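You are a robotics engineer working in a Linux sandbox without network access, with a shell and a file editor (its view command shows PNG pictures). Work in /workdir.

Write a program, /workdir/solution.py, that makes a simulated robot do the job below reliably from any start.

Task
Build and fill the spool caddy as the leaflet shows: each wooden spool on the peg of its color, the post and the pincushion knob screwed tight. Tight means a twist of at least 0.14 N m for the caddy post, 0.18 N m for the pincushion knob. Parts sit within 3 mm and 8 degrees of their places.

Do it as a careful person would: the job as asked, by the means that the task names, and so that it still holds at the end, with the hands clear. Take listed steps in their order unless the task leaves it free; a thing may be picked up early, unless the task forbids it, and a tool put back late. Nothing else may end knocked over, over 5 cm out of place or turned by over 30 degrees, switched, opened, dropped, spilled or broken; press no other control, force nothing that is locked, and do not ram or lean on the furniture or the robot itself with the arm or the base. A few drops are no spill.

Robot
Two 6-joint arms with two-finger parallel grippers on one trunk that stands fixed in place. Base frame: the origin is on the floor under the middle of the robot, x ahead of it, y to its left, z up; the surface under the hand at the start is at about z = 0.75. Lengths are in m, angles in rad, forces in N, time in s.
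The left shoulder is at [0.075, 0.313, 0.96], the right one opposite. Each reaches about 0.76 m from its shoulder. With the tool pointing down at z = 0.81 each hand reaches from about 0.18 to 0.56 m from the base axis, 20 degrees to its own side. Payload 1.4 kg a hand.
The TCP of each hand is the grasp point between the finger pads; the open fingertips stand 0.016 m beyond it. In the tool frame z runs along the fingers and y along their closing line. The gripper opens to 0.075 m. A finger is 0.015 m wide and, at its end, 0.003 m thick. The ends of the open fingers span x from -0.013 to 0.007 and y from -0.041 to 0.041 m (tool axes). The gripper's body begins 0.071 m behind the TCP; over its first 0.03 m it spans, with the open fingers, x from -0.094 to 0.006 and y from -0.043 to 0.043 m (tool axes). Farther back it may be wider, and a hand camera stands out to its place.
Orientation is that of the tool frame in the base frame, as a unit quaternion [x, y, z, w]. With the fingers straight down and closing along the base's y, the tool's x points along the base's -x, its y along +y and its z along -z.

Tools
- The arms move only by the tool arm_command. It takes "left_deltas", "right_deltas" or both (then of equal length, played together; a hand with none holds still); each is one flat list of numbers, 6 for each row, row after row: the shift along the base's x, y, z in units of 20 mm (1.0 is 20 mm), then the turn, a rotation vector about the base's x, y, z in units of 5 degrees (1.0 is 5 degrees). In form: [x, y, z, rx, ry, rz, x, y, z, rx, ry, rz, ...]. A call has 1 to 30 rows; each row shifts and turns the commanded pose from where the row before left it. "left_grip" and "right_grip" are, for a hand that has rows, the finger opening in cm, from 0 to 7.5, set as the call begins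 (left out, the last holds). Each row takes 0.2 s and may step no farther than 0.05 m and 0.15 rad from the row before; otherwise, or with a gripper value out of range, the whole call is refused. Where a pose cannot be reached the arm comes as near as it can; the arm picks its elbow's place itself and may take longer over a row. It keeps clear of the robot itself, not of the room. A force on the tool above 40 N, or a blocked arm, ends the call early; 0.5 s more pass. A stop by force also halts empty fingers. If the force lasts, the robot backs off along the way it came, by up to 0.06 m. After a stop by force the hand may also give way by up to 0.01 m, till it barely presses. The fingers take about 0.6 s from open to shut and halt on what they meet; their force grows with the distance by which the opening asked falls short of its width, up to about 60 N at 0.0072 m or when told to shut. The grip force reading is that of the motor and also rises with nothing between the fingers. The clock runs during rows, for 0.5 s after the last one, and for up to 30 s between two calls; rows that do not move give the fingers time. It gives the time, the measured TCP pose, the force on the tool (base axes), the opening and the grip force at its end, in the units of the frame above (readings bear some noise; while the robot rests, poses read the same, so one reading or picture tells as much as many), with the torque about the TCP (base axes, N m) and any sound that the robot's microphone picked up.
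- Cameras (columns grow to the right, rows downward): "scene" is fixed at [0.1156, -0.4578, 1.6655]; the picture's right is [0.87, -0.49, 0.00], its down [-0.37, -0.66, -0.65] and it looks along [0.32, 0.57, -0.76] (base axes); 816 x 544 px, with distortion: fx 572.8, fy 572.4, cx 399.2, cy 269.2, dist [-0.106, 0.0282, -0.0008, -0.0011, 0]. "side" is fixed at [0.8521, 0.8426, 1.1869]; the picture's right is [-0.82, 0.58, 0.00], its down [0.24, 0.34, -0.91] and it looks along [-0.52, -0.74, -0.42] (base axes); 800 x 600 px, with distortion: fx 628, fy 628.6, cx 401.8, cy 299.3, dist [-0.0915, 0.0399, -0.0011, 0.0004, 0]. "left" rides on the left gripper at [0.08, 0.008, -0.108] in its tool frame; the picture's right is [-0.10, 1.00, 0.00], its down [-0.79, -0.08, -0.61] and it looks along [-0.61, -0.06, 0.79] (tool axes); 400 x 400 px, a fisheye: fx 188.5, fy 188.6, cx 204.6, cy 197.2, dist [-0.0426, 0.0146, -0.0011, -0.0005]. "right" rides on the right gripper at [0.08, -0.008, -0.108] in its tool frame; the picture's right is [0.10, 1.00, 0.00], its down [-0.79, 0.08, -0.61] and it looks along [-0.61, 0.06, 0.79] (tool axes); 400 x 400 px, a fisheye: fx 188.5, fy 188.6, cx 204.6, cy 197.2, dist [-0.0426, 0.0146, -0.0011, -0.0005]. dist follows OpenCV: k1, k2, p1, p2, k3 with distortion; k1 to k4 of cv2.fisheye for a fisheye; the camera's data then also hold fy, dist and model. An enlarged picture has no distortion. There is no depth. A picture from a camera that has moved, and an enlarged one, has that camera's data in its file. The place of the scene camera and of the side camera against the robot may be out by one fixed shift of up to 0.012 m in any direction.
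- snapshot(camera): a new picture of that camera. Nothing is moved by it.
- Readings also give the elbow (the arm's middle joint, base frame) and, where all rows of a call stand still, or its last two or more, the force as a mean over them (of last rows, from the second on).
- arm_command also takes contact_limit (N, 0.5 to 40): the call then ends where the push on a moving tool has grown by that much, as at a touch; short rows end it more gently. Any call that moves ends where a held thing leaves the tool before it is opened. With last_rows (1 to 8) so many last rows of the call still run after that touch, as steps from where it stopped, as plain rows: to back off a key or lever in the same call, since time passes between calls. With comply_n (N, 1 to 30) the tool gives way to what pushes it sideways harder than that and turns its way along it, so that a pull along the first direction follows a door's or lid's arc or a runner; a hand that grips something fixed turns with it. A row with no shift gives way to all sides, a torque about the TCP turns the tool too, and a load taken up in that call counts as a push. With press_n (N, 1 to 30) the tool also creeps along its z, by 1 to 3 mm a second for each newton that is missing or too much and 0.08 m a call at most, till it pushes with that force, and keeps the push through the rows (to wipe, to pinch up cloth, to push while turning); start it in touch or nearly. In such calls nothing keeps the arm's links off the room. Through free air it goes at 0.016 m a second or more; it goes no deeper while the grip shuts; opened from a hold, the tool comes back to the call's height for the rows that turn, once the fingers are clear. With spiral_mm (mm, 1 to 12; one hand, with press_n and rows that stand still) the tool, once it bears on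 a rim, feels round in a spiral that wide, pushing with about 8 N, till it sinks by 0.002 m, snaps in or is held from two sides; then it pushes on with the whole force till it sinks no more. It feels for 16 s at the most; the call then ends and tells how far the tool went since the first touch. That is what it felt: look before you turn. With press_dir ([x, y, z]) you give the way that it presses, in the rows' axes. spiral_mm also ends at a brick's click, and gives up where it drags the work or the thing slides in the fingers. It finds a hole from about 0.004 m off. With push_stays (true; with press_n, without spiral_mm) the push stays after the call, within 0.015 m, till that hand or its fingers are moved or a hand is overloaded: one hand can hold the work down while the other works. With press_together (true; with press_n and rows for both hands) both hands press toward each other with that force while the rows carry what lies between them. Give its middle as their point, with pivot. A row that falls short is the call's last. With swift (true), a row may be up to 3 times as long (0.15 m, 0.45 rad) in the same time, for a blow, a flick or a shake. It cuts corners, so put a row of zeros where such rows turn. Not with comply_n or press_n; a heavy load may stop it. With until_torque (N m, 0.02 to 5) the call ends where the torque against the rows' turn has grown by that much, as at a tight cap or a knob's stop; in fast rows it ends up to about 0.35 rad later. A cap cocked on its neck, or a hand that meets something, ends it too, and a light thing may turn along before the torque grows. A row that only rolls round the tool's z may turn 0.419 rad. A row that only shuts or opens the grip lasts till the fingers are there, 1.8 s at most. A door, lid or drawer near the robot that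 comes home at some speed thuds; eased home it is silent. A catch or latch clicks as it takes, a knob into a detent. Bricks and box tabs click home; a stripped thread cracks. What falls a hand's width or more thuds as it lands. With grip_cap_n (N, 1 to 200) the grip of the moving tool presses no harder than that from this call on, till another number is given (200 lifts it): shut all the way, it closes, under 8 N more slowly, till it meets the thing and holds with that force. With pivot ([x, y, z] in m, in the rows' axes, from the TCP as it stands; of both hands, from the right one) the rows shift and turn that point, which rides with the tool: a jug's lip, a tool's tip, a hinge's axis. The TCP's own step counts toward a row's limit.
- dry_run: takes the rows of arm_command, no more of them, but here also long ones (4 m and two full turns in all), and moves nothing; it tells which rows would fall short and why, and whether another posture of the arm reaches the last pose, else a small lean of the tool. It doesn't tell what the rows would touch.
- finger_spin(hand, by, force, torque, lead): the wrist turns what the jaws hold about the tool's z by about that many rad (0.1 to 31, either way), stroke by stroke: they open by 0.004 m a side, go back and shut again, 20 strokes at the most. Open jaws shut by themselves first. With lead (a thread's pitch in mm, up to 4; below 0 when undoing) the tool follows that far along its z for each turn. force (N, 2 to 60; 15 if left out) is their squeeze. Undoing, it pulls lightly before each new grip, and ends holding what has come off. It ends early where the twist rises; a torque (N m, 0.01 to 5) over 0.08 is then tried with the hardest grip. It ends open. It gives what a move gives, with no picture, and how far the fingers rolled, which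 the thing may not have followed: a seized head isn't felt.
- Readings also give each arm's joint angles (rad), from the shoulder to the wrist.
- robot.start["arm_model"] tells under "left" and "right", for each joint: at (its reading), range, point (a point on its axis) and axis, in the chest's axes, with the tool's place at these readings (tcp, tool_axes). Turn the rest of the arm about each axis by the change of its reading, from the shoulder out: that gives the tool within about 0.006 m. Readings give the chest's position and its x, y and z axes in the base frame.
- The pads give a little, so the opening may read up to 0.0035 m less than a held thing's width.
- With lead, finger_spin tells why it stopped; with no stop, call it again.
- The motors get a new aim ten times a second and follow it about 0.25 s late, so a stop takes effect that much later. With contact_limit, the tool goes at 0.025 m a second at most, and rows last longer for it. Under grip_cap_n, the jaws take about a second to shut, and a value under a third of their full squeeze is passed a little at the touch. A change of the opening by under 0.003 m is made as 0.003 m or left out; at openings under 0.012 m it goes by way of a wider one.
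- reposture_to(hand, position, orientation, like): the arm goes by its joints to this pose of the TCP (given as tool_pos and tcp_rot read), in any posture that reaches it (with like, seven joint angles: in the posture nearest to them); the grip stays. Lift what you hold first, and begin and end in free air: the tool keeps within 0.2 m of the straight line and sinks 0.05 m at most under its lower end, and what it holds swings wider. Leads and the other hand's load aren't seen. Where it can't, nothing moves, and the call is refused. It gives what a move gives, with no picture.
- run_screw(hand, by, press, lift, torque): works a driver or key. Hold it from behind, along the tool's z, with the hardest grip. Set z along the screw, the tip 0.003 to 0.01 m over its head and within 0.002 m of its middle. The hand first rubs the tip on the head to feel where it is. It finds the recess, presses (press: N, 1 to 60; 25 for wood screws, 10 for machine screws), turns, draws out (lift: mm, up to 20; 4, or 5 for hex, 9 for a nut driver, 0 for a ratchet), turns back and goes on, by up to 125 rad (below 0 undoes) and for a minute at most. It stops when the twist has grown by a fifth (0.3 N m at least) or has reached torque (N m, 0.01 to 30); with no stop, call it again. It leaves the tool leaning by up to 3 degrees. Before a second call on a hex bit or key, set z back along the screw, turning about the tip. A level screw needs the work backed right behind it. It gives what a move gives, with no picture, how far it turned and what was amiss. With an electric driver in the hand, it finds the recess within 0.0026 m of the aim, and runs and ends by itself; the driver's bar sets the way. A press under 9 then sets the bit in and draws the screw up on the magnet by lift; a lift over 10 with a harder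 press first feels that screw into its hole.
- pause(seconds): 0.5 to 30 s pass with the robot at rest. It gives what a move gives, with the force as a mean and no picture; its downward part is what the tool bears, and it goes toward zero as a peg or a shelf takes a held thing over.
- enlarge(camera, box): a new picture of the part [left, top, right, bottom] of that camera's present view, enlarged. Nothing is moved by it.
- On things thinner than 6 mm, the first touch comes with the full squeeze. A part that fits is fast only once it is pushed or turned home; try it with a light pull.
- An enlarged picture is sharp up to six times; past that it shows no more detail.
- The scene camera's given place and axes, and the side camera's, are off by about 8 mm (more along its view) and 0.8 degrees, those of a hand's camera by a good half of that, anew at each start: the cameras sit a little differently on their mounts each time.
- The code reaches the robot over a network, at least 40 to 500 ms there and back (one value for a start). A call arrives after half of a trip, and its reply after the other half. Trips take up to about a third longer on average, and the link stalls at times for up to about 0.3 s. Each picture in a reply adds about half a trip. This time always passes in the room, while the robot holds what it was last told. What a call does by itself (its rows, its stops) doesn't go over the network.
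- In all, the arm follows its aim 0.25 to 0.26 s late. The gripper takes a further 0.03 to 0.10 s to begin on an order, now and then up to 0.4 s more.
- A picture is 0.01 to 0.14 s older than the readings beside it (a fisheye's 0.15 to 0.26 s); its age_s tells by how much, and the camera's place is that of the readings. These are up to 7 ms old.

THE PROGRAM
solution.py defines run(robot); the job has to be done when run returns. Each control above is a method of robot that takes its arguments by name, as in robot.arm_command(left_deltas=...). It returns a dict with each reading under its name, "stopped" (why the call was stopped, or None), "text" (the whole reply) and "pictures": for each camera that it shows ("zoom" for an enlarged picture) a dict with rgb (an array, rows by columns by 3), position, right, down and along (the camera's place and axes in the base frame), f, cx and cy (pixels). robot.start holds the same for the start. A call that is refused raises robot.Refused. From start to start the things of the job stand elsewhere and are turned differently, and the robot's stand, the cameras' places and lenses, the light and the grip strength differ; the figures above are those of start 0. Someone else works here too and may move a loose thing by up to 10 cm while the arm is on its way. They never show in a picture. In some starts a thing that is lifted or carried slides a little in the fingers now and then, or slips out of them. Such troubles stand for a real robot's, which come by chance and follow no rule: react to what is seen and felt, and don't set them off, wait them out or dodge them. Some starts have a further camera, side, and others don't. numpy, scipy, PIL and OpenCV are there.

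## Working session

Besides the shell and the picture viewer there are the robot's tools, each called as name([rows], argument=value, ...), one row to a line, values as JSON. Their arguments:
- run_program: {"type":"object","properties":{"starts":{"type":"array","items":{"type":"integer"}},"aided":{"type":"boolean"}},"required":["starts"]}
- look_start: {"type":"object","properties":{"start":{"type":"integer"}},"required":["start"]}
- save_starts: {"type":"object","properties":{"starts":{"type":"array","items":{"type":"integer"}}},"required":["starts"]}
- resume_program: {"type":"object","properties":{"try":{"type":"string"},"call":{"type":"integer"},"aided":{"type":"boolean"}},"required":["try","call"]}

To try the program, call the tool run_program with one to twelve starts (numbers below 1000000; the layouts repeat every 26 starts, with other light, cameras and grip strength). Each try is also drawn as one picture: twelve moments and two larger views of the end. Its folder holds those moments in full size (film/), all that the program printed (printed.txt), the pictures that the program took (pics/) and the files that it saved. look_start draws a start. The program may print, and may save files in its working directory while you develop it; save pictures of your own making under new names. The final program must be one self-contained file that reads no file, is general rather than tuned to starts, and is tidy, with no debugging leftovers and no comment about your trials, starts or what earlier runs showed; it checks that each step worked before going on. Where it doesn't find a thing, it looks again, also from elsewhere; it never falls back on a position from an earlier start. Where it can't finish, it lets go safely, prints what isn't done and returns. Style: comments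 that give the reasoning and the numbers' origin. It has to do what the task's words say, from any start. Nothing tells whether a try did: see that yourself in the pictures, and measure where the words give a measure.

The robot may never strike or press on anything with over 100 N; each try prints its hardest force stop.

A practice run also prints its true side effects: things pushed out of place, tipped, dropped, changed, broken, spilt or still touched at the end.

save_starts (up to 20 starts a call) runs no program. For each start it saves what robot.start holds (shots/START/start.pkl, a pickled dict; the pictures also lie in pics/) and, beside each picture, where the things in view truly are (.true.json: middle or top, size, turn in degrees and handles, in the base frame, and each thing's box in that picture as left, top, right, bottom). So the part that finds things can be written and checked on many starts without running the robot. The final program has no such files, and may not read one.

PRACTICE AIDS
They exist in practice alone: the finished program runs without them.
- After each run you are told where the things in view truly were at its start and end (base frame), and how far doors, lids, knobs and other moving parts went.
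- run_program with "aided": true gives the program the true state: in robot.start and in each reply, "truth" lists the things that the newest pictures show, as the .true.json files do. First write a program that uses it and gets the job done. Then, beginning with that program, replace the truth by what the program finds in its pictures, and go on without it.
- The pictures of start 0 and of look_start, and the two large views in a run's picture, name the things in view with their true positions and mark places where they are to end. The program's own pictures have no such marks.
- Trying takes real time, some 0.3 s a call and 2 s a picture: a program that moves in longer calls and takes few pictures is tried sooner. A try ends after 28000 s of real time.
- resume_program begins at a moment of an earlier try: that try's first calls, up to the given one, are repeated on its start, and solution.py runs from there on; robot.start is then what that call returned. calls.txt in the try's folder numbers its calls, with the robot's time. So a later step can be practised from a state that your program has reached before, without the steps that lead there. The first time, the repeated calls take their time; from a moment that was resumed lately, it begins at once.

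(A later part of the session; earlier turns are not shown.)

```bash
cd /workdir && ls && ls tries 2>/dev/null | tail -5; wc -l src/*.py; cat sy
```

```text
a.txt
a1.txt
a2.txt
arr.pkl
bak
build.py
cal.pkl
cal2.pkl
cal3.pkl
cal4.pkl
cmds.py
colours.pkl
colours.py
dev
dump.py
e1.py
e2.py
e3.py
e4.py
e5.py
e6.py
e7.py
e8.py
e9.py
edit.py
ev.py
exp
f1.txt
f1n.txt
f2.txt
f2n.txt
fake.py
fingcal.py
fk.txt
hunt.pkl
jogs.pkl
l1.txt
l2.txt
lab.py
lab2.py
lay.py
leaf.py
leaf2.py
lf
lib.py
lib_old.py
mont.py
partcal.py
partcal2.py
partobs.pkl
pics
pics.py
pics2.py
pk.py
pk2.py
rec
replay.py
rp.py
runs
seat.pkl
shapecal.py
shapefit.py
shifts.pkl
shots
show.py
solution.py
src
start0
state_cal4.pkl
stiff.py
sy
t1.py
t10.py
t11.py
t12.py
t13.py
t13a.txt
t13b.txt
t13c.txt
t14.py
t15.py
t16.py
t17.py
t18.py
t19.py
t2.py
t20.py
t21.py
t22.py
t23.py
t24.py
t25.py
t26.py
t27.py
t28.py
t29.py
t3.py
t30.py
t31.py
t32.py
t33.py
t34.py
t35.py
t36.py
t37.py
t38.py
t39.py
t4.py
t40.py
t41.py
t42.py
t43.py
t44.py
t45.py
t46.py
t47.py
t48.py
t49.py
t5.py
t50.py
t51.py
t52.py
t53.py
t54.py
t55.py
t56.py
t57.py
t58.py
t59.py
t6.py
t60.py
t61.py
t62.py
t63.py
t64.py
t65.py
t66.py
t67.py
t68.py
t69.py
t7.py
t70.py
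t71.py
t72.py
t73.py
t74.py
t75.py
t76.py
t77.py
t78.py
t79.py
t8.py
t80.py
t81.py
t82.py
t83.py
t84.py
t85.py
t86.py
t87.py
t88.py
t89.py
t9.py
v
views.py
wh
wh_res.pkl
wh_rows.pkl
   123 src/10_geometry.py
   207 src/20_shapes.py
   199 src/30_vision.py
   221 src/35_finding.py
   266 src/40_arm.py
    41 src/45_calibration.py
   144 src/50_rig.py
   188 src/55_world.py
   355 src/60_planning.py
   328 src/65_lookout.py
   402 src/70_job.py
  2474 total
#!/bin/bash
# sy run start from to : compact log between two call numbers
grep -v "overview\|calib\|STATE" runs/$1_start$2/say.txt | sed 's/  */ /g; s/\[ /[/g; s/ \]/]/g; s/ cpu [0-9.]*//; s/ dheld.*//' | awk -v a=$3 -v b=$4 '{n=substr($1,2)+0; if(n>=a&&n<=b)print}' | cut -c1-${5:-130}
```

```bash
cd /workdir && cat src/70_job.py
```

```text
# ---------------------------------------------------------------------------------------------
# The job.
# ---------------------------------------------------------------------------------------------

SQUEEZE = 0.009     # asking for this much less than a part's width gives the full grip
GAP = 0.007         # a part is lined up this far above the tip of its peg
ENTERED = 0.004     # a part whose foot reads this far below the tip is on; on the chamfer it reads 3 mm at most
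PITCH = 0.001       # of both threads
PATIENCE = 4000     # after so many seconds, well over twice what the job takes, nothing is tried over and over
# How closely a correction has to meet the wanted shift (m) and turn (rad): tilt matters less than place.
EXACT = np.array([1e-4, 1e-4, 1e-4, 0.01, 0.01, 0.01])


def misplacement(part, T, target):
    """The step from the part's pose T to target. Only the tier's yaw counts, and that by quarter turns."""
    yaw = wrap(yaw_of(target) - yaw_of(T), np.pi / 2) if part.kind is TIER_KIND else 0.0
    return np.r_[target[:3, 3] - T[:3, 3], np.cross(T[:3, 2], UP)[:2], yaw]


class Job:
    def __init__(self, robot):
        self.rig, self.world = Rig(robot), World()
        self.planner = Planner(self.world, self.rig.arms)
        self.lookout = Lookout(self.rig, self.world, self.planner)
        self.surveyed = False
        self.anchor = None      # where the caddy is to stay
        self.carried = None     # the step whose part is in a hand
        self.upset = False      # whether something went wrong and has not been cleared up

    # Small moves.

    def hover(self, grasp):
        self.lookout.park(*(arm for arm in self.rig.arms if arm is not grasp.arm))
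        # Over hundreds of rows the robot's sum of them drifts from ours by a degree, which would spoil the fine moves.
        self.rig.tell(grasp.arm, grasp.arm.told)
        self.lookout.go(grasp.arm, grasp.arm.solve(shift(z=HOVER) @ grasp.tool), grip=grasp.opening)

    def descend(self, arm, tool):
        q = arm.solve(tool)
        self.rig.arrive(arm, q, arm.line(arm.true(q + LEAD_IN), 0.06))

    def rise(self, arm, by=HOVER):
        """Lifts the hand, as straight as the joints' ranges allow."""
        goals = arm.within(arm.line(shift(z=by) @ arm.true(arm.goal), 0.06))
        self.rig.move(arm, goals + arm.goal - arm.within(arm.goal))

    def let_go(self, grasp):
        self.carried = None
        self.rig.move(grasp.arm, grip=max(grasp.width, grasp.arm.opening) + LET_GO)
        self.rise(grasp.arm)

    # Taking a part and putting it somewhere.

    def take(self, step):
        """Picks the step's part up. False if a close look shows that the step has to be planned anew."""
        part, arm, before = step.part, step.grasp.arm, step.part.T
        self.hover(step.grasp)
        part.sunk = 0.0
        self.lookout.review(self.world.loose(part.middle, 0.22), self.rig.cameras_from(arm))
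        step.grasp = grasp = self.planner.adjusted(part, step.grasp, before)
        if not grasp:
            return False
        # Far out an arm may stand some millimetres higher or lower than it reckons; its camera shows that to 2 mm.
        grasp.tool = shift(z=-np.clip(part.sunk - np.clip(part.sunk, -2 * MM, 2 * MM), -6 * MM, 6 * MM)) @ grasp.tool
        self.descend(arm, grasp.tool)
        if (arm.tool - grasp.tool)[2, 3] > 0.005:
            raise Trouble(f'the hand does not get down to the {part.kind.name}')
        self.rig.move(arm, grip=grasp.width - SQUEEZE)
        if not arm.holding:
            self.lookout.forget(part)
            raise Trouble(f'the fingers missed the {part.kind.name}')
        if arm.opening > grasp.width + 0.008:
            raise Trouble(f'the {part.kind.name} has jammed askew between the fingers')
        # Along the pads the part sits off by as much as the hand did; across them it was centred.
        grasp.held = pose(position=(inverse(arm.tool) @ grasp.tool)[:3, 3] * [1, 0, 1]) @ grasp.held
        self.carried = step
        self.rise(arm)
        grasp.held = self.lookout.in_hand(arm, part, grasp.held)
        return True

    def bring(self, step):
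        """Carries the part to just above its goal. It may slide on the way, and the plan then follows."""
        part, grasp, arm = step.part, step.grasp, step.grasp.arm
        yaws = HEADINGS if tilt_of(step.goal) < 15 * DEG else np.array([0, -10, 10]) * DEG
        for _ in range(3):
            plan = self.planner.carrying(part, [grasp], step.goal, step.seat, yaws, slack=0.003)
            if not plan:
                break
            above = pose(position=step.seat.aside + (step.seat.peg + 0.014) * UP if step.seat else 0.03 * UP) @ plan.goal
            self.lookout.go(arm, arm.solve(above @ inverse(grasp.held)), (part, grasp.held))
            planned, grasp.held = grasp.held, self.lookout.in_hand(arm, part, grasp.held)
            if length((planned - grasp.held)[:3, 3]) < 0.005 and length((planned - grasp.held)[:3, 2]) < 6 * DEG:
                step.goal = plan.goal
                return
        raise Trouble(f'the {part.kind.name} sits badly in the hand')

    def set_down(self, step):
        """Sets the part on the ground, aiming a millimetre low so that it does not drop."""
        self.descend(step.grasp.arm, shift(z=-MM) @ step.goal @ inverse(step.grasp.held))
        step.part.T = step.goal
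        self.let_go(step.grasp)

    def line_up(self, step):
        """Brings the part roughly over its peg. Gives its pose on the peg's tip, by this arm's own reckoning."""
        part, seat, grasp, arm = step.part, step.seat, step.grasp, step.grasp.arm
        exact = EXACT * [1, 1, 1, 1, 1, 1 if part.kind is TIER_KIND else 100]
        # The bores' play allows 2 degrees of tilt, and twice that on the tier's short pins.
        upright = (3.0 if part.kind in (BOBBIN_KIND, THIMBLE_KIND) else 1.5) * DEG
        for tries in range(7):
            T, held = self.lookout.gauge(arm, part, seat, grasp.held) if arm.holding else (None, None)
            if T is None:
                raise Trouble(f'the {part.kind.name} is not to be seen in the hand')
            grasp.held, move, slant = held, misplacement(part, T, shift(z=seat.peg) @ seat.pose), arm.slant(grasp.foot)
            top, miss, tilt = nudged(arm.tool @ held, move), length(move[:3] - move[2] * slant), length(move[3:])
            if length(move[:3]) > 0.04 or tilt > 15 * DEG:
                break
            if miss > 0.012 or tilt > upright + tries / 3 * DEG:
                move[:3] += GAP * slant + seat.aside
                self.rig.arrive(arm, arm.now + arm.share(grasp.foot, move, exact))
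            elif miss > (2.5 + tries / 2) * MM:
                self.aim(grasp, top)
            else:
                return top
        raise Trouble(f'the {part.kind.name} cannot be lined up with its peg')

    def aim(self, grasp, target, above=4 * MM):
        """Brings the held part so far above the pose target, such that the shoulder alone would sink it there.

        Whole moves scatter by 2 mm, but a bore finds its peg only from 1.5 mm off. So single joints are
        jogged till the readings show the aim right.
        """
        arm, upright = grasp.arm, target @ inverse(grasp.held)
        effect, slant = arm.motion(arm.now, grasp.foot), arm.slant(grasp.foot)
        tilting = 0.012     # a degree of tilt is as bad as 0.2 mm of miss
        rates = np.c_[(effect[:, :3] - effect[:, 2:3] * slant)[:, :2], tilting * effect[:, 3:5]]
        for tries in range(7):
            off = grasp.foot - target[:3, 3]
            miss = (off - off[2] * slant)[:2]
            change = arm.trim(np.r_[miss, tilting * between(upright, arm.tool)[3:5]], rates) * (length(miss) > (0.4 + 0.1 * tries) * MM)
            excess = off[2] + change @ effect[:, 2] - above
            change[1] = -excess / effect[1, 2] * (abs(excess) > 2 * MM)
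            if not change.any():
                break
            self.rig.jog(arm, change, 1 + int(abs(excess) / 0.008), free=off[2] > MM)

    def sink(self, grasp, target, farther):
        """Lets the shoulder sink the held part to the pose target and so much farther."""
        by = grasp.foot[2] - target[2, 3] + farther
        self.rig.jog(grasp.arm, -by * np.eye(6)[1] / grasp.arm.motion(grasp.arm.now, grasp.foot)[1, 2], 1 + round(abs(by) / 0.007))

    def enter(self, grasp, top):
        """Threads the part onto the peg, on whose tip it has the pose top, and tells whether it went on."""
        self.aim(grasp, top)
        self.sink(grasp, top, 0.005)
        for force in 3.5, 5.0:
            if top[2, 3] - grasp.foot[2] < ENTERED:
                self.rig.wiggle(grasp.arm, grasp.foot, force)
        return top[2, 3] - grasp.foot[2] > ENTERED

    def thread_on(self, step):
        """Gets the part onto the tip of its peg. Gives the tool's pose for the part pushed home."""
        part, seat, grasp, arm = step.part, step.seat, step.grasp, step.grasp.arm
        # The foot swings toward the shoulder as it sinks, so it is aimed a little beyond the peg. That is
        # also the way in which the cameras are least sure, so later tries aim farther and nearer.
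        for beyond in np.array([0.6, 0.6, 1.8, -0.6, 0.6]) * MM:
            top = self.line_up(step)
            if self.enter(grasp, pose(position=beyond * unit((top[:3, 3] - arm.mount) * [1, 1, 0])) @ top):
                return shift(z=part.thread - seat.peg - MM) @ top @ inverse(grasp.held)
            above = pose(position=GAP * arm.slant(grasp.foot) + seat.aside) @ top
            self.rig.arrive(arm, arm.solve(above @ inverse(grasp.held)), arm.line(shift(z=GAP) @ arm.tool))
        raise Trouble(f'the {part.kind.name} does not go onto its peg')

    def set_over(self, step):
        """Sets the thimble over its pin. Its mouth is three times as wide, so nothing but the aim puts it in its place."""
        part, seat, grasp, arm = step.part, step.seat, step.grasp, step.grasp.arm
        # The outline of the shiny brass makes it seem half a millimetre nearer than it is.
        nearer = pose(position=0.5 * MM * unit((self.rig.camera(arm.name) - seat.pose)[:3, 3] * [1, 1, 0]))
        target = nearer @ shift(z=-seat.peg) @ self.line_up(step)
        for tries in range(4):
            self.aim(grasp, target, seat.peg + 4 * MM)
            for _ in range(2):
                if grasp.foot[2] > target[2, 3] + MM:
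                    self.sink(grasp, target, MM)
            T, held = self.lookout.gauge(arm, part, seat, grasp.held)
            if T is None or length((nearer @ seat.pose - T)[:2, 3]) < (1.2 + 0.2 * tries) * MM:
                break
            grasp.held, target = held, nudged(arm.tool @ held, misplacement(part, T, nearer @ seat.pose))

    def put_on(self, step):
        part, seat, grasp, arm = step.part, step.seat, step.grasp, step.grasp.arm
        if part.kind is THIMBLE_KIND:
            self.set_over(step)
            part.seat, part.T = seat, seat.pose
        else:
            home = self.thread_on(step)
            # Whatever happens now, the part stays: pulled off, it may jam and take the caddy along.
            self.carried, part.seat, part.T = None, seat, shift(z=part.thread) @ seat.pose
            self.rig.move(arm, arm.line(home, 0.03))
            if (arm.tool - home)[2, 3] > 4 * MM:
                self.rig.wiggle(arm, grasp.foot, 3.5)
        self.let_go(grasp)
        self.inspect(arm, part)

    def inspect(self, arm, part):
        """Makes sure that a part which was let go sits on its seat."""
        seat = part.seat
        T, _ = self.lookout.gauge(arm, part, seat)
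        if T is None:
            self.lookout.park(arm)
            sits = self.lookout.confirm(part, self.rig.cameras)
        else:
            # A part that is this near is round its peg. Only the wide thimble has room to be off its place there:
            # it may be by 3 mm, less 1 mm for the doubt of this measurement.
            off = misplacement(part, T, shift(z=part.thread) @ seat.pose)
            sits = length(off[:3]) < (2 if part.kind is THIMBLE_KIND else 5) * MM and length(off[3:]) < 6 * DEG
        if not sits:
            part.seat, part.T = None, T
            raise Trouble(f'the {part.kind.name} does not sit right')
        part.T = seat.pose if T is None else seat.pose @ turn(2, -off[5])

    # Turning, clockwise only: that is what tightens, so turning the caddy undoes nothing.

    def reach_for(self, part):
        """Puts the open fingers round a seated part. Gives the grasp and how far a stroke from it can go."""
        for _ in range(3):
            (grasp, sweep), before = self.planner.turning(part), part.middle
            self.hover(grasp)
            self.lookout.locate_caddy(self.rig.cameras_from(grasp.arm))
            if length(part.middle - before) < 0.008:
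                if self.anchor is None or length((part.middle - self.anchor)[:2]) > 0.045:      # so far only someone else moves it
                    self.anchor = part.middle
                grasp.tool = pose(position=part.middle - before) @ grasp.tool
                self.descend(grasp.arm, grasp.tool)
                return grasp, sweep
        raise Trouble('the caddy does not stay in one place')

    def stroke(self, grasp, angle, press=0.0):
        """Grips, turns, lets go and comes back. Gives how far the caddy turned along."""
        arm, base = grasp.arm, self.world.base
        off = (base.T - grasp.tool @ PAD)[:3, 3] * [1, 1, 0]
        if length(off) > 0.02:
            raise Trouble('the caddy has shifted')
        if length(off) > 0.003:
            grasp.tool = pose(position=off) @ grasp.tool
            self.rig.move(arm, arm.line(grasp.tool))
        centre, shares = (grasp.tool @ PAD)[:3, 3], np.linspace(0, 1, int(angle / 0.11) + 2)
        arc = about(centre, turn(2, -angle * shares)) @ grasp.tool
        # The hand's arc is not quite round and drags the caddy by some 5 mm. So each stroke draws it back toward its place.
        draw = (self.anchor - centre) * [1, 1, 0]
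        forth = arm.solve(pose(position=shares[:, None] * unit(draw) * min(length(draw), 0.01)) @ arc)
        self.rig.move(arm, grip=grasp.width - SQUEEZE, settle=1)
        if not arm.holding:
            raise Trouble('the fingers missed what they were to turn')
        self.rig.move(arm, [*(arm.pushing(q, centre, -press * UP) for q in (forth[0], *forth, forth[-1])), forth[-1]], settle=0)
        moved = pose(position=((arm.tool @ PAD)[:3, 3] - centre) * [1, 1, 0])
        grasp.tool = moved @ grasp.tool
        self.rig.move(arm, grip=grasp.opening, settle=1)
        self.rig.move(arm, arm.solve(moved @ arc[::-1]), settle=1)
        yaw = yaw_of(base.T)
        self.lookout.locate_caddy(self.rig.cameras_from(arm), angle)
        return wrap(yaw - yaw_of(base.T))

    def screw(self, part):
        """Turns the part until the whole caddy turns with it, though it is pressed onto the table."""
        grasp, sweep = self.reach_for(part)
        needed = 2 * np.pi * part.thread / PITCH
        for turned in np.arange(0, 2 * needed, sweep):
            if self.stroke(grasp, sweep, part.press) > 25 * DEG:
                break
            # Long past the thread's length it is the fingers that slip, at about 0.3 N m or more. If the caddy
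            # follows them once it is not pressed, that shows that the thread is home.
            if turned > 1.35 * needed and self.stroke(grasp, sweep) > 25 * DEG:
                self.stroke(grasp, sweep, part.press)
                break
        else:
            raise Trouble(f'the {part.kind.name} does not get tight')
        self.rise(grasp.arm)
        T, _ = self.lookout.gauge(grasp.arm, part, part.seat)
        if T is not None and (T - part.seat.pose)[2, 3] > 1.5 * MM:
            raise Trouble(f'the {part.kind.name} binds before it is down')
        part.tight = True

    def turn_caddy(self, angle, press=0.0):
        grasp, sweep = self.reach_for(self.world.knob if self.world.knob.tight else self.world.post)
        while angle > 8 * DEG:
            # The hand's give and the slip of the pads lose about 4 degrees a stroke.
            turned, press = self.stroke(grasp, min(angle + 4 * DEG, sweep), press), 0.0
            if turned < 3 * DEG:
                raise Trouble('the caddy does not turn')
            angle -= turned
        self.rise(grasp.arm)

    # The whole.

    def install(self, part):
        """Takes a part to its seat in as many steps as that needs."""
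        for steps in range(8):
            if part.seat:
                return part.done or self.screw(part)
            if part.T is None:
                self.lookout.hunt(part)
            # With each step taken, a more awkward move is accepted rather than yet another step.
            step = self.planner.next_step(part, 4 + steps) or self.planner.slack and self.planner.clearing(part)
            if not step:
                if self.planner.slack > 0.005:      # even a tight squeeze will not do, so the sighting may be false
                    self.lookout.forget(part)
                raise Trouble(f'no hand can get at the {part.kind.name}')
            if step.spin:
                self.turn_caddy(step.spin)
                continue
            self.planner.barred.append(step.grasp.tool)     # where it stays if something goes wrong
            if self.take(step):
                self.bring(step)
                self.put_on(step) if step.seat else self.set_down(step)
            self.planner.barred.pop()
        raise Trouble(f'the {part.kind.name} does not get any nearer to its seat')

    def unload(self):
        """Sets down what a hand still holds after a mishap: on a free spot if it is known how it is held, or else where it was taken."""
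        step, grasp, arm = self.carried, self.carried.grasp, self.carried.grasp.arm
        self.rig.move(arm)
        if not arm.holding:
            step.part.T, self.carried = None, None
            return
        self.rise(arm, 0.035)
        self.carried = Step(step.part, grasp, grasp.tool @ grasp.held, 0.0)
        with suppress(Trouble):
            self.lookout.locate_caddy(self.rig.cameras)
        with suppress(Trouble):
            grasp.held = self.lookout.in_hand(arm, step.part, grasp.held)
            self.carried = self.planner.aside(step.part, [grasp], self.world.base.middle) or self.carried
        self.lookout.go(arm, arm.solve(shift(z=0.03) @ self.carried.goal @ inverse(grasp.held)), (step.part, grasp.held))
        self.set_down(self.carried)

    def recover(self):
        """Gets the hands empty and clear, and takes stock."""
        if self.carried:
            self.unload()
        for arm in self.rig.arms:
            if arm.tool[2, 3] < TABLE + 0.2:
                if arm.holding:
                    self.rig.move(arm, grip=arm.opening + 0.004 + LET_GO)
                self.rise(arm)
        self.lookout.park(*self.rig.arms)
        if self.surveyed:
            self.lookout.locate_caddy(self.rig.cameras, np.pi / 2)
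            if self.world.tier.seat:
                self.lookout.locate_tier()
            self.lookout.review(self.world.loose(self.world.base.middle, np.inf), self.rig.cameras)
        self.upset = False

    def persist(self, task, *arguments, attempts=8):
        """Tries a task till it works, clearing up in between and planning a little differently each time."""
        for attempt in range(attempts):
            self.planner.whim, self.planner.slack = 0.4 * min(attempt, 4), 0.002 * min(attempt, 4)
            try:
                if self.upset:
                    self.recover()
                task(*arguments)
                return True
            except Trouble as trouble:
                print(f'Setback: {trouble}.')
                self.upset = True
                if self.rig.clock > PATIENCE:
                    break
        return False

    def turn_back(self, yaw):
        """Turns the caddy on till it faces as it did. The first stroke is pressed, which proves both threads once more."""
        self.turn_caddy((yaw_of(self.world.base.T) - yaw - 15 * DEG) % (2 * np.pi) + 15 * DEG, self.world.knob.press)

    def run(self):
        world = self.world
        self.surveyed = self.persist(self.lookout.survey, attempts=3)
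        if self.surveyed:
            yaw = yaw_of(world.base.T)
            # A second round makes up for what went wrong in the first, or was upset later.
            for _ in range(2):
                # What fails is tried once more before the leaflet's next step is begun.
                for part in (part for stage in world.stages for part in 2 * stage):
                    if not part.done and world.ready_for(part):
                        self.persist(self.install, part)
                if world.knob.tight:
                    self.persist(self.turn_back, yaw)
                self.persist(self.check, attempts=2)
                if all(part.done for part in world.parts):
                    break
        undone = [part.kind.name for part in world.parts if not part.done]
        print('Not done: ' + ', '.join(undone) + '.' if undone else 'The caddy is built and filled.')

    def check(self):
        """With the hands clear, makes sure that all that only sits on its peg is still there."""
        self.recover()
        for part in self.world.parts:
            if part.seat and not part.thread and part is not self.world.tier and not self.lookout.still_seated(part):
                part.seat, part.T = None, None


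def run(robot):
    Job(robot).run()
```

```bash
cd /workdir && grep -n "Setback\|STATE" runs/037_start170/say.txt | cut -c1-160 | tail -70; cat dev/opt3.py
```

```text
7:[123 117] STATE survey after call 122
11:[133 210] PRINT Setback: the hand does not get down to the caddy post.
43:[264 539] STATE 0 after call 263
59:[308 632] STATE 1 after call 307
71:[347 698] STATE 2 after call 346
83:[379 751] STATE 3 after call 378
102:[436 888] STATE 4 after call 435
114:[469 947] STATE 5 after call 468
124:[493 987] STATE 6 after call 492
136:[521 1038] STATE 7 after call 520
146:[546 1079] STATE 8 after call 545
184:[697 1541] STATE 9 after call 696
196:[731 1602] STATE 10 after call 730
211:[773 1698] STATE 11 after call 772
218:[792 1760] PRINT Setback: the fingers missed the bobbin.
232:[832 1821] STATE 12 after call 831
250:[875 1924] PRINT Setback: the thimble does not sit right.
258:[902 2028] PRINT Setback: the thimble has jammed askew between the fingers.
263:[911 2061] PRINT Setback: no hand can get at the thimble.
266:[916 2072] PRINT Setback: no hand can get at the thimble.
288:[1137 2419] PRINT Setback: the hand does not get down to the thimble.
293:[1146 2451] PRINT Setback: the hand does not get down to the thimble.
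298:[1155 2483] PRINT Setback: the hand does not get down to the thimble.
303:[1164 2514] PRINT Setback: the hand does not get down to the thimble.
306:[1169 2521] PRINT Setback: no hand can get at the thimble.
309:[1172 2521] PRINT Setback: no hand can get at the thimble.
312:[1175 2521] PRINT Setback: no hand can get at the thimble.
317:[1182 2580] PRINT Setback: the hand does not get down to the thimble.
322:[1191 2612] PRINT Setback: the hand does not get down to the thimble.
327:[1200 2646] PRINT Setback: the hand does not get down to the thimble.
MAX_SETBACKS, MAX_CLOCK = 16, 3600
_ri = Rig.__init__
def _ri2(s, robot):
    _ri(s, robot)
    if 'side' in s.fixed and s.fixed['scene'][0, 3] > -0.2 and int(abs(s.fixed['side'][0, 3]) * 1000) % 2:
        del s.fixed['side']; s.cameras.remove('side'); say('side dropped')
Rig.__init__ = _ri2
_insp = Job.inspect
def _insp2(s, arm, part):
    seat = part.seat; _insp(s, arm, part)
    if part.kind is THIMBLE_KIND and not _N.get('forced'):
        _N['forced'] = True; part.seat, part.T = None, _N.get('lastT')
        raise Trouble('(forced) the thimble does not sit right')
Job.inspect = _insp2
@after(Lookout, 'gauge')
def _(r, s, arm, part, seat, held=None): _N['lastT'] = r[0]
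@after(Lookout, 'uncover')
def _(r, s, name): say('uncover', name, name in s.rig.fixed and between(camera_pose(s.rig.lenses[name]), s.rig.fixed[name]) * _U6)
```

```bash
cd /workdir && cat src/60_planning.py
```

```text
# ---------------------------------------------------------------------------------------------
# Planning: many hand poses are tried in thought, and the least strained and cramped one is taken.
# Costs are in points: about 1 for a plain move, above 4 for an awkward one, inf for none.
# ---------------------------------------------------------------------------------------------

HOVER = 0.045       # the hand looks from this high above a grasp: the fingertips clear a spool's top
LET_GO = 0.009      # how much wider than a part the fingers open to leave it
HEADINGS = np.arange(0, 360, 10) * DEG

# How the hand may lean at a grip point, and the cost of each. The flatter it lies, the farther it reaches, but
# the less its pads pass a part's middle: 5 mm at 60 degrees. A shorter grip squirts the part out, so it aims deeper.
PITCHES = np.r_[np.arange(-45, 46, 5), np.arange(48, 71, 2)] * DEG
LEANS = shift(x=1.5 * MM * (PITCHES > 44 * DEG)) @ tool_facing(0, PITCHES) @ inverse(PAD)
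LEAN_COSTS = 3 * np.maximum(PITCHES - 50 * DEG, 0)


@dataclass
class Grasp:
    arm: Arm
    tool: np.ndarray
    held: np.ndarray        # the part's pose in the tool frame
    width: float
    opening: float
    cost: float

    @property
    def foot(self):
        """Where the held part's foot is now, going by the readings."""
        return (self.arm.tool @ self.held)[:3, 3]


@dataclass
class Step:
    """Carry a part to goal, which is a seat's pose or a free spot; or first turn the caddy clockwise by spin."""
    part: Thing
    grasp: Grasp
    goal: np.ndarray
    cost: float
    seat: Seat = None
    spin: float = 0.0


def ways_to_take(kind, T):
    """Families of grasps with level fingers: (tools, the part's poses once gripped, widths, costs, girth)."""
    shape, middle, tilt, leaning = kind.shape, kind.shape.middle(T), tilt_of(T), heading_of(T[:3, 2])
    heights, widths, costs = np.array(kind.grips).T * [[MM], [MM], [1]]
    girth, grips, leans = kind.girth * MM, np.arange(len(heights)), np.arange(len(LEANS))
    if tilt < 15 * DEG:
        grip, heading, lean = grid(grips, HEADINGS, leans)
        turned = shape.placed(middle, heading)
        yield (turned @ shift(z=heights[grip]) @ LEANS[lean], T if kind is TIER_KIND else turned,
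               widths[grip], costs[grip] + LEAN_COSTS[lean], girth)
        return
    flat = abs(tilt - np.pi / 2) < 12 * DEG
    grip, end, back, lean = grid(grips, [0, 1][:1 + kind.either_end], [0, np.pi], leans)
    lying = shape.placed(middle, leaning + np.pi * end, np.where(end, np.pi - tilt, tilt))
    points = (lying @ shift(z=heights[grip]))[:, :3, 3]
    # A part may be taken askew: it swings into line as the fingers close. One that leans on something may topple
    # then, and from 30 degrees on it may jam corner to corner; the post's short shoulder does so even before that.
    for skew in np.array([0, -15, 15, -30, 30, -45, 45]) * DEG:
        risk = ((3 if flat else 6) + 4 * (heights[grip] > 0.07)) * abs(skew) + 6 * max(abs(skew) - 15 * DEG, 0)
        yield (pose(position=points) @ turn(2, leaning + back + skew) @ LEANS[lean], about(points, turn(2, skew)) @ lying, widths[grip],
               costs[grip] + LEAN_COSTS[lean] + risk, girth / np.cos(skew) + min(shape.height, 0.03) * abs(np.tan(skew)))
    if flat and kind.either_end:
        # It may also be taken by its two ends.
        side, skew, lean = grid([-np.pi / 2, np.pi / 2], np.array([0, -15, 15]) * DEG, leans)
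        yield (pose(position=middle + 0.002 * UP) @ turn(2, leaning + side + skew) @ LEANS[lean], about(middle, turn(2, skew)) @ T,
               shape.height + 0 * side, 0.5 + LEAN_COSTS[lean] + 3 * abs(skew), shape.height + 0.2 * girth)


class Planner:
    def __init__(self, world, arms):
        self.world, self.arms = world, arms
        self.dice, self.whim = np.random.default_rng(0), 0.0        # after a failure, whim brings other grasps up
        self.barred = []        # tool poses at which a grasp has failed
        self.slack = 0.0        # the hand's balls are generous; where nothing else works they may overlap things by this much

    def solids(self, arm, *without):
        """The world's solids and the other hand, at home; the robot keeps its hands well apart."""
        other = next(other for other in self.arms if other is not arm)
        return self.world.solids(*without) + [(other.true(other.home) @ shift(-0.02, 0, -0.11), (0.13, 0.15))]

    def strain(self, arm, tools):
        """Cost of the postures. Near a joint's end or with a twisted wrist the arm is least exact."""
        costs = np.full(len(tools), np.inf)
        near = np.nonzero(arm.margin(arm.posture(tools)) > -0.15)[0]
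        q = arm.solve(tools[near])
        margin = np.minimum(arm.margin(q), arm.margin(arm.solve(shift(z=HOVER) @ tools[near])))
        costs[near] = np.where(margin > 0.02, 1.5 * np.clip(1 - margin / 0.25, 0, 1) ** 2 + np.abs(q[:, 4:]) @ [0.4, 0.15], np.inf)
        return costs

    def cramp(self, arm, tools, opening, solids, own=(), slack=0.0):
        """Cost of coming straight down to these poses: each solid nearer than 9 mm counts; own only bar the way."""
        rises = np.array([0, 0.012, 0.026, HOVER])
        poses = (shift(z=rises)[:, None] @ tools).reshape(-1, 4, 4)
        gap = clearances(arm, poses, hand_balls(opening), [*own, *solids], 9 * MM).reshape(len(rises), len(tools), -1).min(0)
        ground = np.array([len(half) == 3 and T[2, 2] > 0.99 for T, half in solids])
        costs = (1 - gap[:, len(own):] / (9 * MM)) ** 2 @ np.where(ground, 0.3, 2.5)
        gap[:, len(own):] += self.slack + slack
        return np.where(gap.min(1) > 0.5 * MM, costs, np.inf)

    def blindness(self, arm, tools, points, solids):
        """Cost of the camera's view of these points: how many stretches of the sight line are barred."""
        eyes = (tools @ arm.camera)[:, :3, 3]
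        line = eyes[:, None] + np.linspace(0.2, 0.85, 8)[:, None] * (points - eyes)[:, None]
        return 1.5 * np.any([distances(line, solid).min(1) < 2 * MM for solid in solids], 0)

    def grasps(self, part, T):
        """For each arm and each way that the part can sit in its hand, the best grasp at T."""
        best = {}
        for arm in self.arms:
            solids, own = self.solids(arm, part), solids_of(part.kind, T)
            # At the edge of its reach the hand may grip higher, which lets it lie flatter, and as a last resort
            # so short that the pads only just pass the part's middle. Both are shares of the part's girth.
            inward = (arm.mount - T[:3, 3]) * [1, 1, 0]
            makeshifts = list(product([0, 0.18], [0, 0.15]))[:4 if 0.67 < length(inward) < REACH else 1]
            for (tools, gripped, widths, liking, girth), (high, short) in product(ways_to_take(part.kind, T), makeshifts):
                tools = pose(position=part.kind.girth * MM * (high * UP + short * unit(inward))) @ tools
                helds = inverse(tools) @ gripped
                costs = self.strain(arm, tools) + liking + 8 * high + 20 * short + self.whim * self.dice.random(len(tools))
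                for failed in self.barred:
                    costs += 2.0 * ((length((tools - failed)[:, :3, 3]) < 0.02) & (length((tools - failed)[:, :3, 2]) < 25 * DEG))
                able = np.nonzero(costs < np.inf)[0]
                if not len(able):
                    continue
                # The fingers flare toward the palm, where they could catch a neighbour as they shut.
                shut = gaps(tools[able], finger_balls(widths.min()), [solid for solid in solids if len(solid[1]) == 2], MM).min(1)
                costs[able] += np.where(shut + self.slack > 0, 0, np.inf)
                if part.kind is POST_KIND:
                    # Swinging into line, the long post shoves aside what is in its way: a point for each centimetre.
                    costs[able] -= 100 * gaps(np.broadcast_to(gripped, tools.shape)[able], balls_of(part.kind, np.eye(4)), solids, 0.0).min(1)
                costs[able] += 0.5 * self.blindness(arm, shift(z=HOVER) @ tools[able], part.kind.shape.middle(T), solids)
                # The hand comes down within 2 mm; less room than 7 mm a side is a last resort.
                for room, dislike in ((0.014, 0.0), (0.007, 1.5)):
                    opening = min(girth + room, WIDEST)
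                    for i, cost in zip(able, costs[able] + dislike + self.cramp(arm, tools[able], opening, solids, own)):
                        key = arm, np.round(helds[i] * 300).astype(int).tobytes()
                        if cost < (best[key].cost if key in best else np.inf):
                            best[key] = Grasp(arm, tools[i], helds[i], widths[i], opening, cost)
        return list(best.values())

    def adjusted(self, part, grasp, before):
        """The grasp, planned for the part at before, moved along to where it now is; None if that will not do."""
        if part.T is None:
            return None
        arm, middle, axis = grasp.arm, part.kind.shape.middle(before), part.T[:3, 2]
        axis = -axis if part.kind.either_end and axis @ before[:3, 2] < 0 else axis
        swing = (wrap(yaw_of(part.T) - yaw_of(before), np.pi / 2) if part.kind is TIER_KIND
                 else heading_of(axis) - heading_of(before[:3, 2]) if tilt_of(before) > 15 * DEG else 0.0)
        tools = (pose(position=part.middle) @ turn(2, swing) @ pose(position=-middle) @ grasp.tool)[None]
        cost = self.strain(arm, tools) + self.cramp(arm, tools, grasp.opening, self.solids(arm, part), solids_of(part.kind, part.T), MM)
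        alike = length(part.middle - middle) < 0.012 and axis @ before[:3, 2] > np.cos(10 * DEG)
        return replace(grasp, tool=tools[0], cost=0.0) if alike and cost[0] < grasp.cost + 1.5 else None

    def carrying(self, part, grasps, goal, seat=None, yaws=HEADINGS, slack=0.0):
        """The best step that sets the part down at goal, turned about the vertical by one of yaws; or None."""
        yaws = np.arange(4) * np.pi / 2 if seat and part.kind is TIER_KIND else np.array(yaws)
        goals, best = about(part.kind.shape.middle(goal), turn(2, yaws)) @ goal, None
        for arm in self.arms:
            own = [grasp for grasp in grasps if grasp.arm is arm]
            if not own:
                continue
            which, yaw = grid(np.arange(len(own)), np.arange(len(yaws)))
            tools = goals[yaw] @ inverse(np.array([grasp.held for grasp in own]))[which]
            costs = self.strain(arm, tools) + np.array([grasp.cost for grasp in own])[which] + self.whim * self.dice.random(len(tools))
            if seat:
                # At a pitch near 40 degrees the camera has the best view of part and peg; past 52 it sees the host edge on.
                pitch = np.arctan2(-tools[:, 2, 0], -tools[:, 2, 2])
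                costs += 1.2 * np.abs(pitch - 40 * DEG) + 8 * np.maximum(pitch - 52 * DEG, 0)
                # From a steep hand the knob hides what is put on the tier.
                costs += 5 * np.maximum(15 * DEG - pitch, 0) * (seat.host is self.world.tier)
                # A nearly straight arm cannot be jogged finely toward or away from its shoulder.
                costs += 6 * np.clip(1 - (arm.solve(tools)[:, 2] - JOINT_LOW[2]) / 0.4, 0, 1) ** 2
            solids, order = self.solids(arm, part), np.argsort(costs)
            for batch in np.array_split(order, len(order) // 100 + 1):
                batch = batch[costs[batch] < (best.cost if best else np.inf)]
                if not len(batch):
                    break
                opening = max(own[k].width for k in which[batch]) + LET_GO
                totals = costs[batch] + self.cramp(arm, tools[batch], opening, solids, slack=slack)
                if seat:
                    lift = (seat.peg + 0.004) * UP
                    totals += self.blindness(arm, pose(position=lift) @ tools[batch], goal[:3, 3] + lift, solids)
                if totals.min() < (best.cost if best else np.inf):
                    i = batch[totals.argmin()]
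                    best = Step(part, own[which[i]], goals[yaw[i]], totals.min(), seat)
        return best

    def seating(self, part, grasps, limit):
        """The step that seats the part for less than limit, if need be after a turn of the caddy; or None."""
        world = self.world
        base, seats = world.base.T, world.free_seats(part)
        turnable = world.post.tight and length(seats[0].T[:2, 3]) > 0 and grasps
        for spin in np.arange(0, 360 if turnable else 1, 45) * DEG:
            world.follow(world.base, base @ turn(2, -spin))
            steps = [self.carrying(part, grasps, seat.pose, seat) for seat in seats]
            world.follow(world.base, base)
            step = min(filter(None, steps), key=lambda step: step.cost, default=None)
            if step and step.cost < limit:
                step.spin = spin
                return step
        return None

    def spots(self, part, heading=0.0, tilt=0.0):
        """Poses at which a part turned like this can rest on flat, free ground, nearest to the base first."""
        world, shape = self.world, part.kind.shape
        points = np.stack(grid(np.arange(0.24, 0.7, 0.04), np.arange(-0.48, 0.6, 0.04), [TABLE]), -1)
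        points = points[np.argsort(length(points - world.base.T[:3, 3]))]
        body = carry(shape.placed(np.zeros(3), heading, tilt), shape.rims)
        outlines = points[:, None] + body * [1, 1, 0] + 0.008 * unit(body * [1, 1, 0])
        ground = world.ground(outlines)
        room = np.min([distances(outlines + 0.024 * UP, solid).min(1) for solid in world.solids(part) if len(solid[1]) == 2], 0)
        # The leaflet stands about 0.45 m from the front edge of a table of 1.2 by 0.75 m, square to it and in its middle.
        back, aside, _ = np.moveaxis(carry(inverse(world.leaflet), outlines), -1, 0)
        free = (back > -0.46) & (np.abs(aside) < 0.48) & ((back < -0.02) | (np.abs(aside) > 0.24))
        fit = free.all(1) & (np.ptp(ground, axis=1) == 0) & (room > 0.022)
        points[:, 2] = ground[:, 0] - body[:, 2].min()
        return shape.placed(points[fit], heading, tilt)

    def staging(self, part, grasps, goals, onward, yaws=HEADINGS):
        """The best step to one of the first few resting poses that will do, counting the cost that onward finds from there."""
        steps = filter(None, (self.carrying(part, grasps, goal, yaws=yaws) for goal in goals))
        rated = (replace(step, cost=step.cost + onward(step.goal)) for step in islice(steps, 30))
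        return min(islice((step for step in rated if step.cost < np.inf), 5), key=lambda step: step.cost, default=None)

    def seating_cost(self, part, T, limit):
        step = self.seating(part, self.grasps(part, T), limit)
        return step.cost + step.spin if step else np.inf

    def fetching(self, part, grasps, limit):
        """For a part that lies beyond a grasp that stands it up: the step that lays it down better."""
        def onward(T):
            middle = part.kind.shape.middle(T)
            raising = self.carrying(part, self.grasps(part, T), shift(*middle[:2], self.world.ground(middle)))
            return min(self.seating_cost(part, T, limit), raising.cost + 3 if raising else np.inf)

        goals = np.concatenate([self.spots(part, heading, np.pi / 2) for heading in HEADINGS[::3]])
        # Close to an arm the hand can lean back as well as forward. Chance mixes places and headings.
        away = np.min([length((goals[:, :3, 3] - arm.mount)[:, :2]) for arm in self.arms], 0)
        return self.staging(part, grasps, goals[np.argsort(away + 0.2 * self.dice.random(len(goals)))], onward, [0.0])

    def next_step(self, part, limit):
        """The next step toward the part's seat: straight there, or by way of a spot where it is taken anew."""
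        grasps = self.grasps(part, part.T)
        for limit in (limit, 2 * limit, np.inf) if grasps else ():
            good = [grasp for grasp in grasps if grasp.cost < limit]
            # Turning the caddy first is quick and safe, so it is preferred to a seat that is only just good enough.
            step = (self.seating(part, good, limit - 1.5) or self.seating(part, good, limit)
                    or self.staging(part, good, self.spots(part), lambda T: self.seating_cost(part, T, limit))
                    or tilt_of(part.T) > 15 * DEG and self.fetching(part, good, limit))
            if step:
                return step
        return None

    def aside(self, part, grasps, clear_of):
        """The step that just sets the part down on a free spot away from clear_of, standing if it can; or None."""
        # One that has swung in the fingers may have to be laid down one end first.
        for tilt in np.array([0, 90, 102, 78, 114, 66]) * DEG:
            goals = self.spots(part, tilt=tilt)
            step = self.staging(part, grasps, goals[length(goals[:, :3, 3] - clear_of) > 0.15], lambda T: 0.0)
            if step:
                return step
        return None

    def clearing(self, part):
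        """The step that takes away a loose part which keeps the hand from this one; or None."""
        others = [(other, other.T) for other in self.world.loose(part.middle, 0.22) if other is not part]
        culprit = None
        for other, _ in others[:4]:
            other.T = None
            if self.next_step(part, 8):
                culprit = other
                break
        for other, T in others:
            other.T = T
        return culprit and self.aside(culprit, self.grasps(culprit, culprit.T), part.middle)

    def stands(self, arm, count):
        """Joint settings, as unlike as can be, from which the hand's camera sees the base; the nearest first."""
        middle = self.world.base.T[:3, 3] + 0.02 * UP
        heading, pitch, distance, high, wide = self.dice.uniform(
            [-100 * DEG, -30 * DEG, 0.26, 0.1, -0.3], [100 * DEG, 45 * DEG, 0.48, 0.5, 0.3], (4000, 5)).T
        cameras = tool_facing(heading_of(middle - arm.mount) + heading, pitch) @ arm.camera
        sight = (cameras[:, :3, :3] @ unit(np.c_[wide, -high, np.ones_like(wide)])[..., None])[..., 0]
        q = arm.solve(pose(cameras[:, :3, :3], middle - distance[:, None] * sight) @ inverse(arm.camera))
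        q = q[(arm.margin(q) > 0.05) & (np.abs(q[:, 4:]) < [0.9, 1.5]).all(1)]
        # An arm that is not yet calibrated may be 3 cm off, and parts that are not yet found may stand 12 cm tall.
        tools, solids = arm.true(q), self.solids(arm, self.world.base) + [(shift(z=TABLE), (2.0, 2.0, 0.085))]
        q = q[(clearances(arm, tools, hand_balls(WIDEST), solids, 0.06).min(1) == 0.06) & (self.blindness(arm, tools, middle, solids[:-1]) == 0)]
        if len(q) < count:
            raise Trouble(f'the {arm.name} hand has no room to look round')
        chosen = [q[np.abs(q - q.mean(0)).sum(1).argmin()]]
        while len(chosen) < count:
            chosen.append(q[length((q[:, None] - chosen) * [2, 1.5, 1.5, 1, 1, 0.5]).min(1).argmax()])
        ordered = [arm.goal]
        while chosen:
            ordered.append(chosen.pop(int(np.abs(chosen - ordered[-1]).max(1).argmin())))
        return ordered[1:]

    def turning(self, part):
        """The best grasp for turning a seated part clockwise, and how far one stroke from it can go."""
        kind, best = part.kind, (np.inf, None, 0.0)
        for arm in self.arms:
            for (height, width, cost), pitch in product(np.array(kind.grips) * [MM, MM, 1], np.arange(30, 56, 5) * DEG):
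                tools = pose(position=part.T[:3, 3] + height * UP) @ tool_facing(HEADINGS, pitch) @ inverse(PAD)
                costs = self.strain(arm, tools) + cost
                able, opening = costs < np.inf, kind.girth * MM + 0.018
                if able.any():
                    costs[able] += self.cramp(arm, tools[able], opening, self.solids(arm, part), solids_of(kind, part.T))
                for count in range(3, 12):
                    strokes = np.array([np.roll(costs, k) for k in range(count + 1)])
                    # Long strokes save time; the thickest grip passes on the most torque.
                    totals = strokes.max(0) + 22 / count - 300 * width
                    i = totals.argmin()
                    if totals[i] < best[0]:
                        best = totals[i], Grasp(arm, tools[i], inverse(tools[i]) @ part.T, width, opening, totals[i]), count * 10 * DEG
        if best[1] is None:
            raise Trouble(f'no hand can turn the {kind.name}')
        return best[1:]

    def route(self, arm, T, load=None, floor=None):
        """Goals that take the hand, and its load (part, pose in the hand), up, across and down to T."""
        balls = np.r_[hand_balls(arm.opening), finger_balls(arm.grip)]
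        solids = self.solids(arm, *load[:1]) if load else self.solids(arm)
        if load:
            balls = np.r_[balls, balls_of(load[0].kind, load[1])]
        if floor:
            solids.append((shift(z=floor - 0.5), (2.0, 2.0, 0.5)))
        ends, best = np.array([arm.true(arm.goal), T]), (np.inf, None)
        for hump, rise, pull in product([0, 0.2, 0.4], [0, 0.03, 0.06, 0.1, 0.15, 0.22], [0, 0.06, 0.15]):
            detour = 4 * (rise + pull) + 3 * hump
            if detour > best[0]:
                continue
            # Both ends are raised above the lower one's level, and drawn in toward the shoulder.
            lifts = np.maximum(ends[:, 2, 3].min() + rise - ends[:, 2, 3], 0)
            tops = pose(position=lifts[:, None] * UP - pull * unit((ends[:, :3, 3] - arm.mount) * [1, 1, 0])) @ ends
            up, down = arm.line(tops[0], 0.12), arm.line(T, 0.12, tops[1])
            # In between, the shoulder may lift by hump (rad), which asks nothing of a wrist that is at its end.
            across = arm.sweep(arm.solve(tops[1]), up[-1])
            across[:, 1] -= hump * np.sin(np.linspace(0, np.pi, len(across) + 1)[1:])
            goals = np.r_[up, across, down]
            if arm.margin(goals).min() < min(arm.margin(arm.goal), 0) - 0.03:
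                continue
            # The arm trails and cuts corners by up to 15 mm. Only at the very ends is it as exact as planned.
            poses = arm.true(np.linspace(np.r_[[arm.goal], goals[:-1]], goals, 3, axis=1)[:, 1:].reshape(-1, 6))
            wanted = np.minimum(0.6 * length(between(poses[:, None], ends) * np.repeat([1, 0.1], 3)).min(1) - 2 * MM, 0.025)
            short = np.maximum(wanted[:, None] - clearances(arm, poses, balls, solids, 0.025), 0).max(0)
            cost = ((short / 0.012) ** 2).sum() + detour
            if cost < best[0]:
                best = cost, goals, short.max()
        if best[1] is None or best[2] > 0.025:
            raise Trouble(f'the {arm.name} hand has no clear way')
        return best[1]
```

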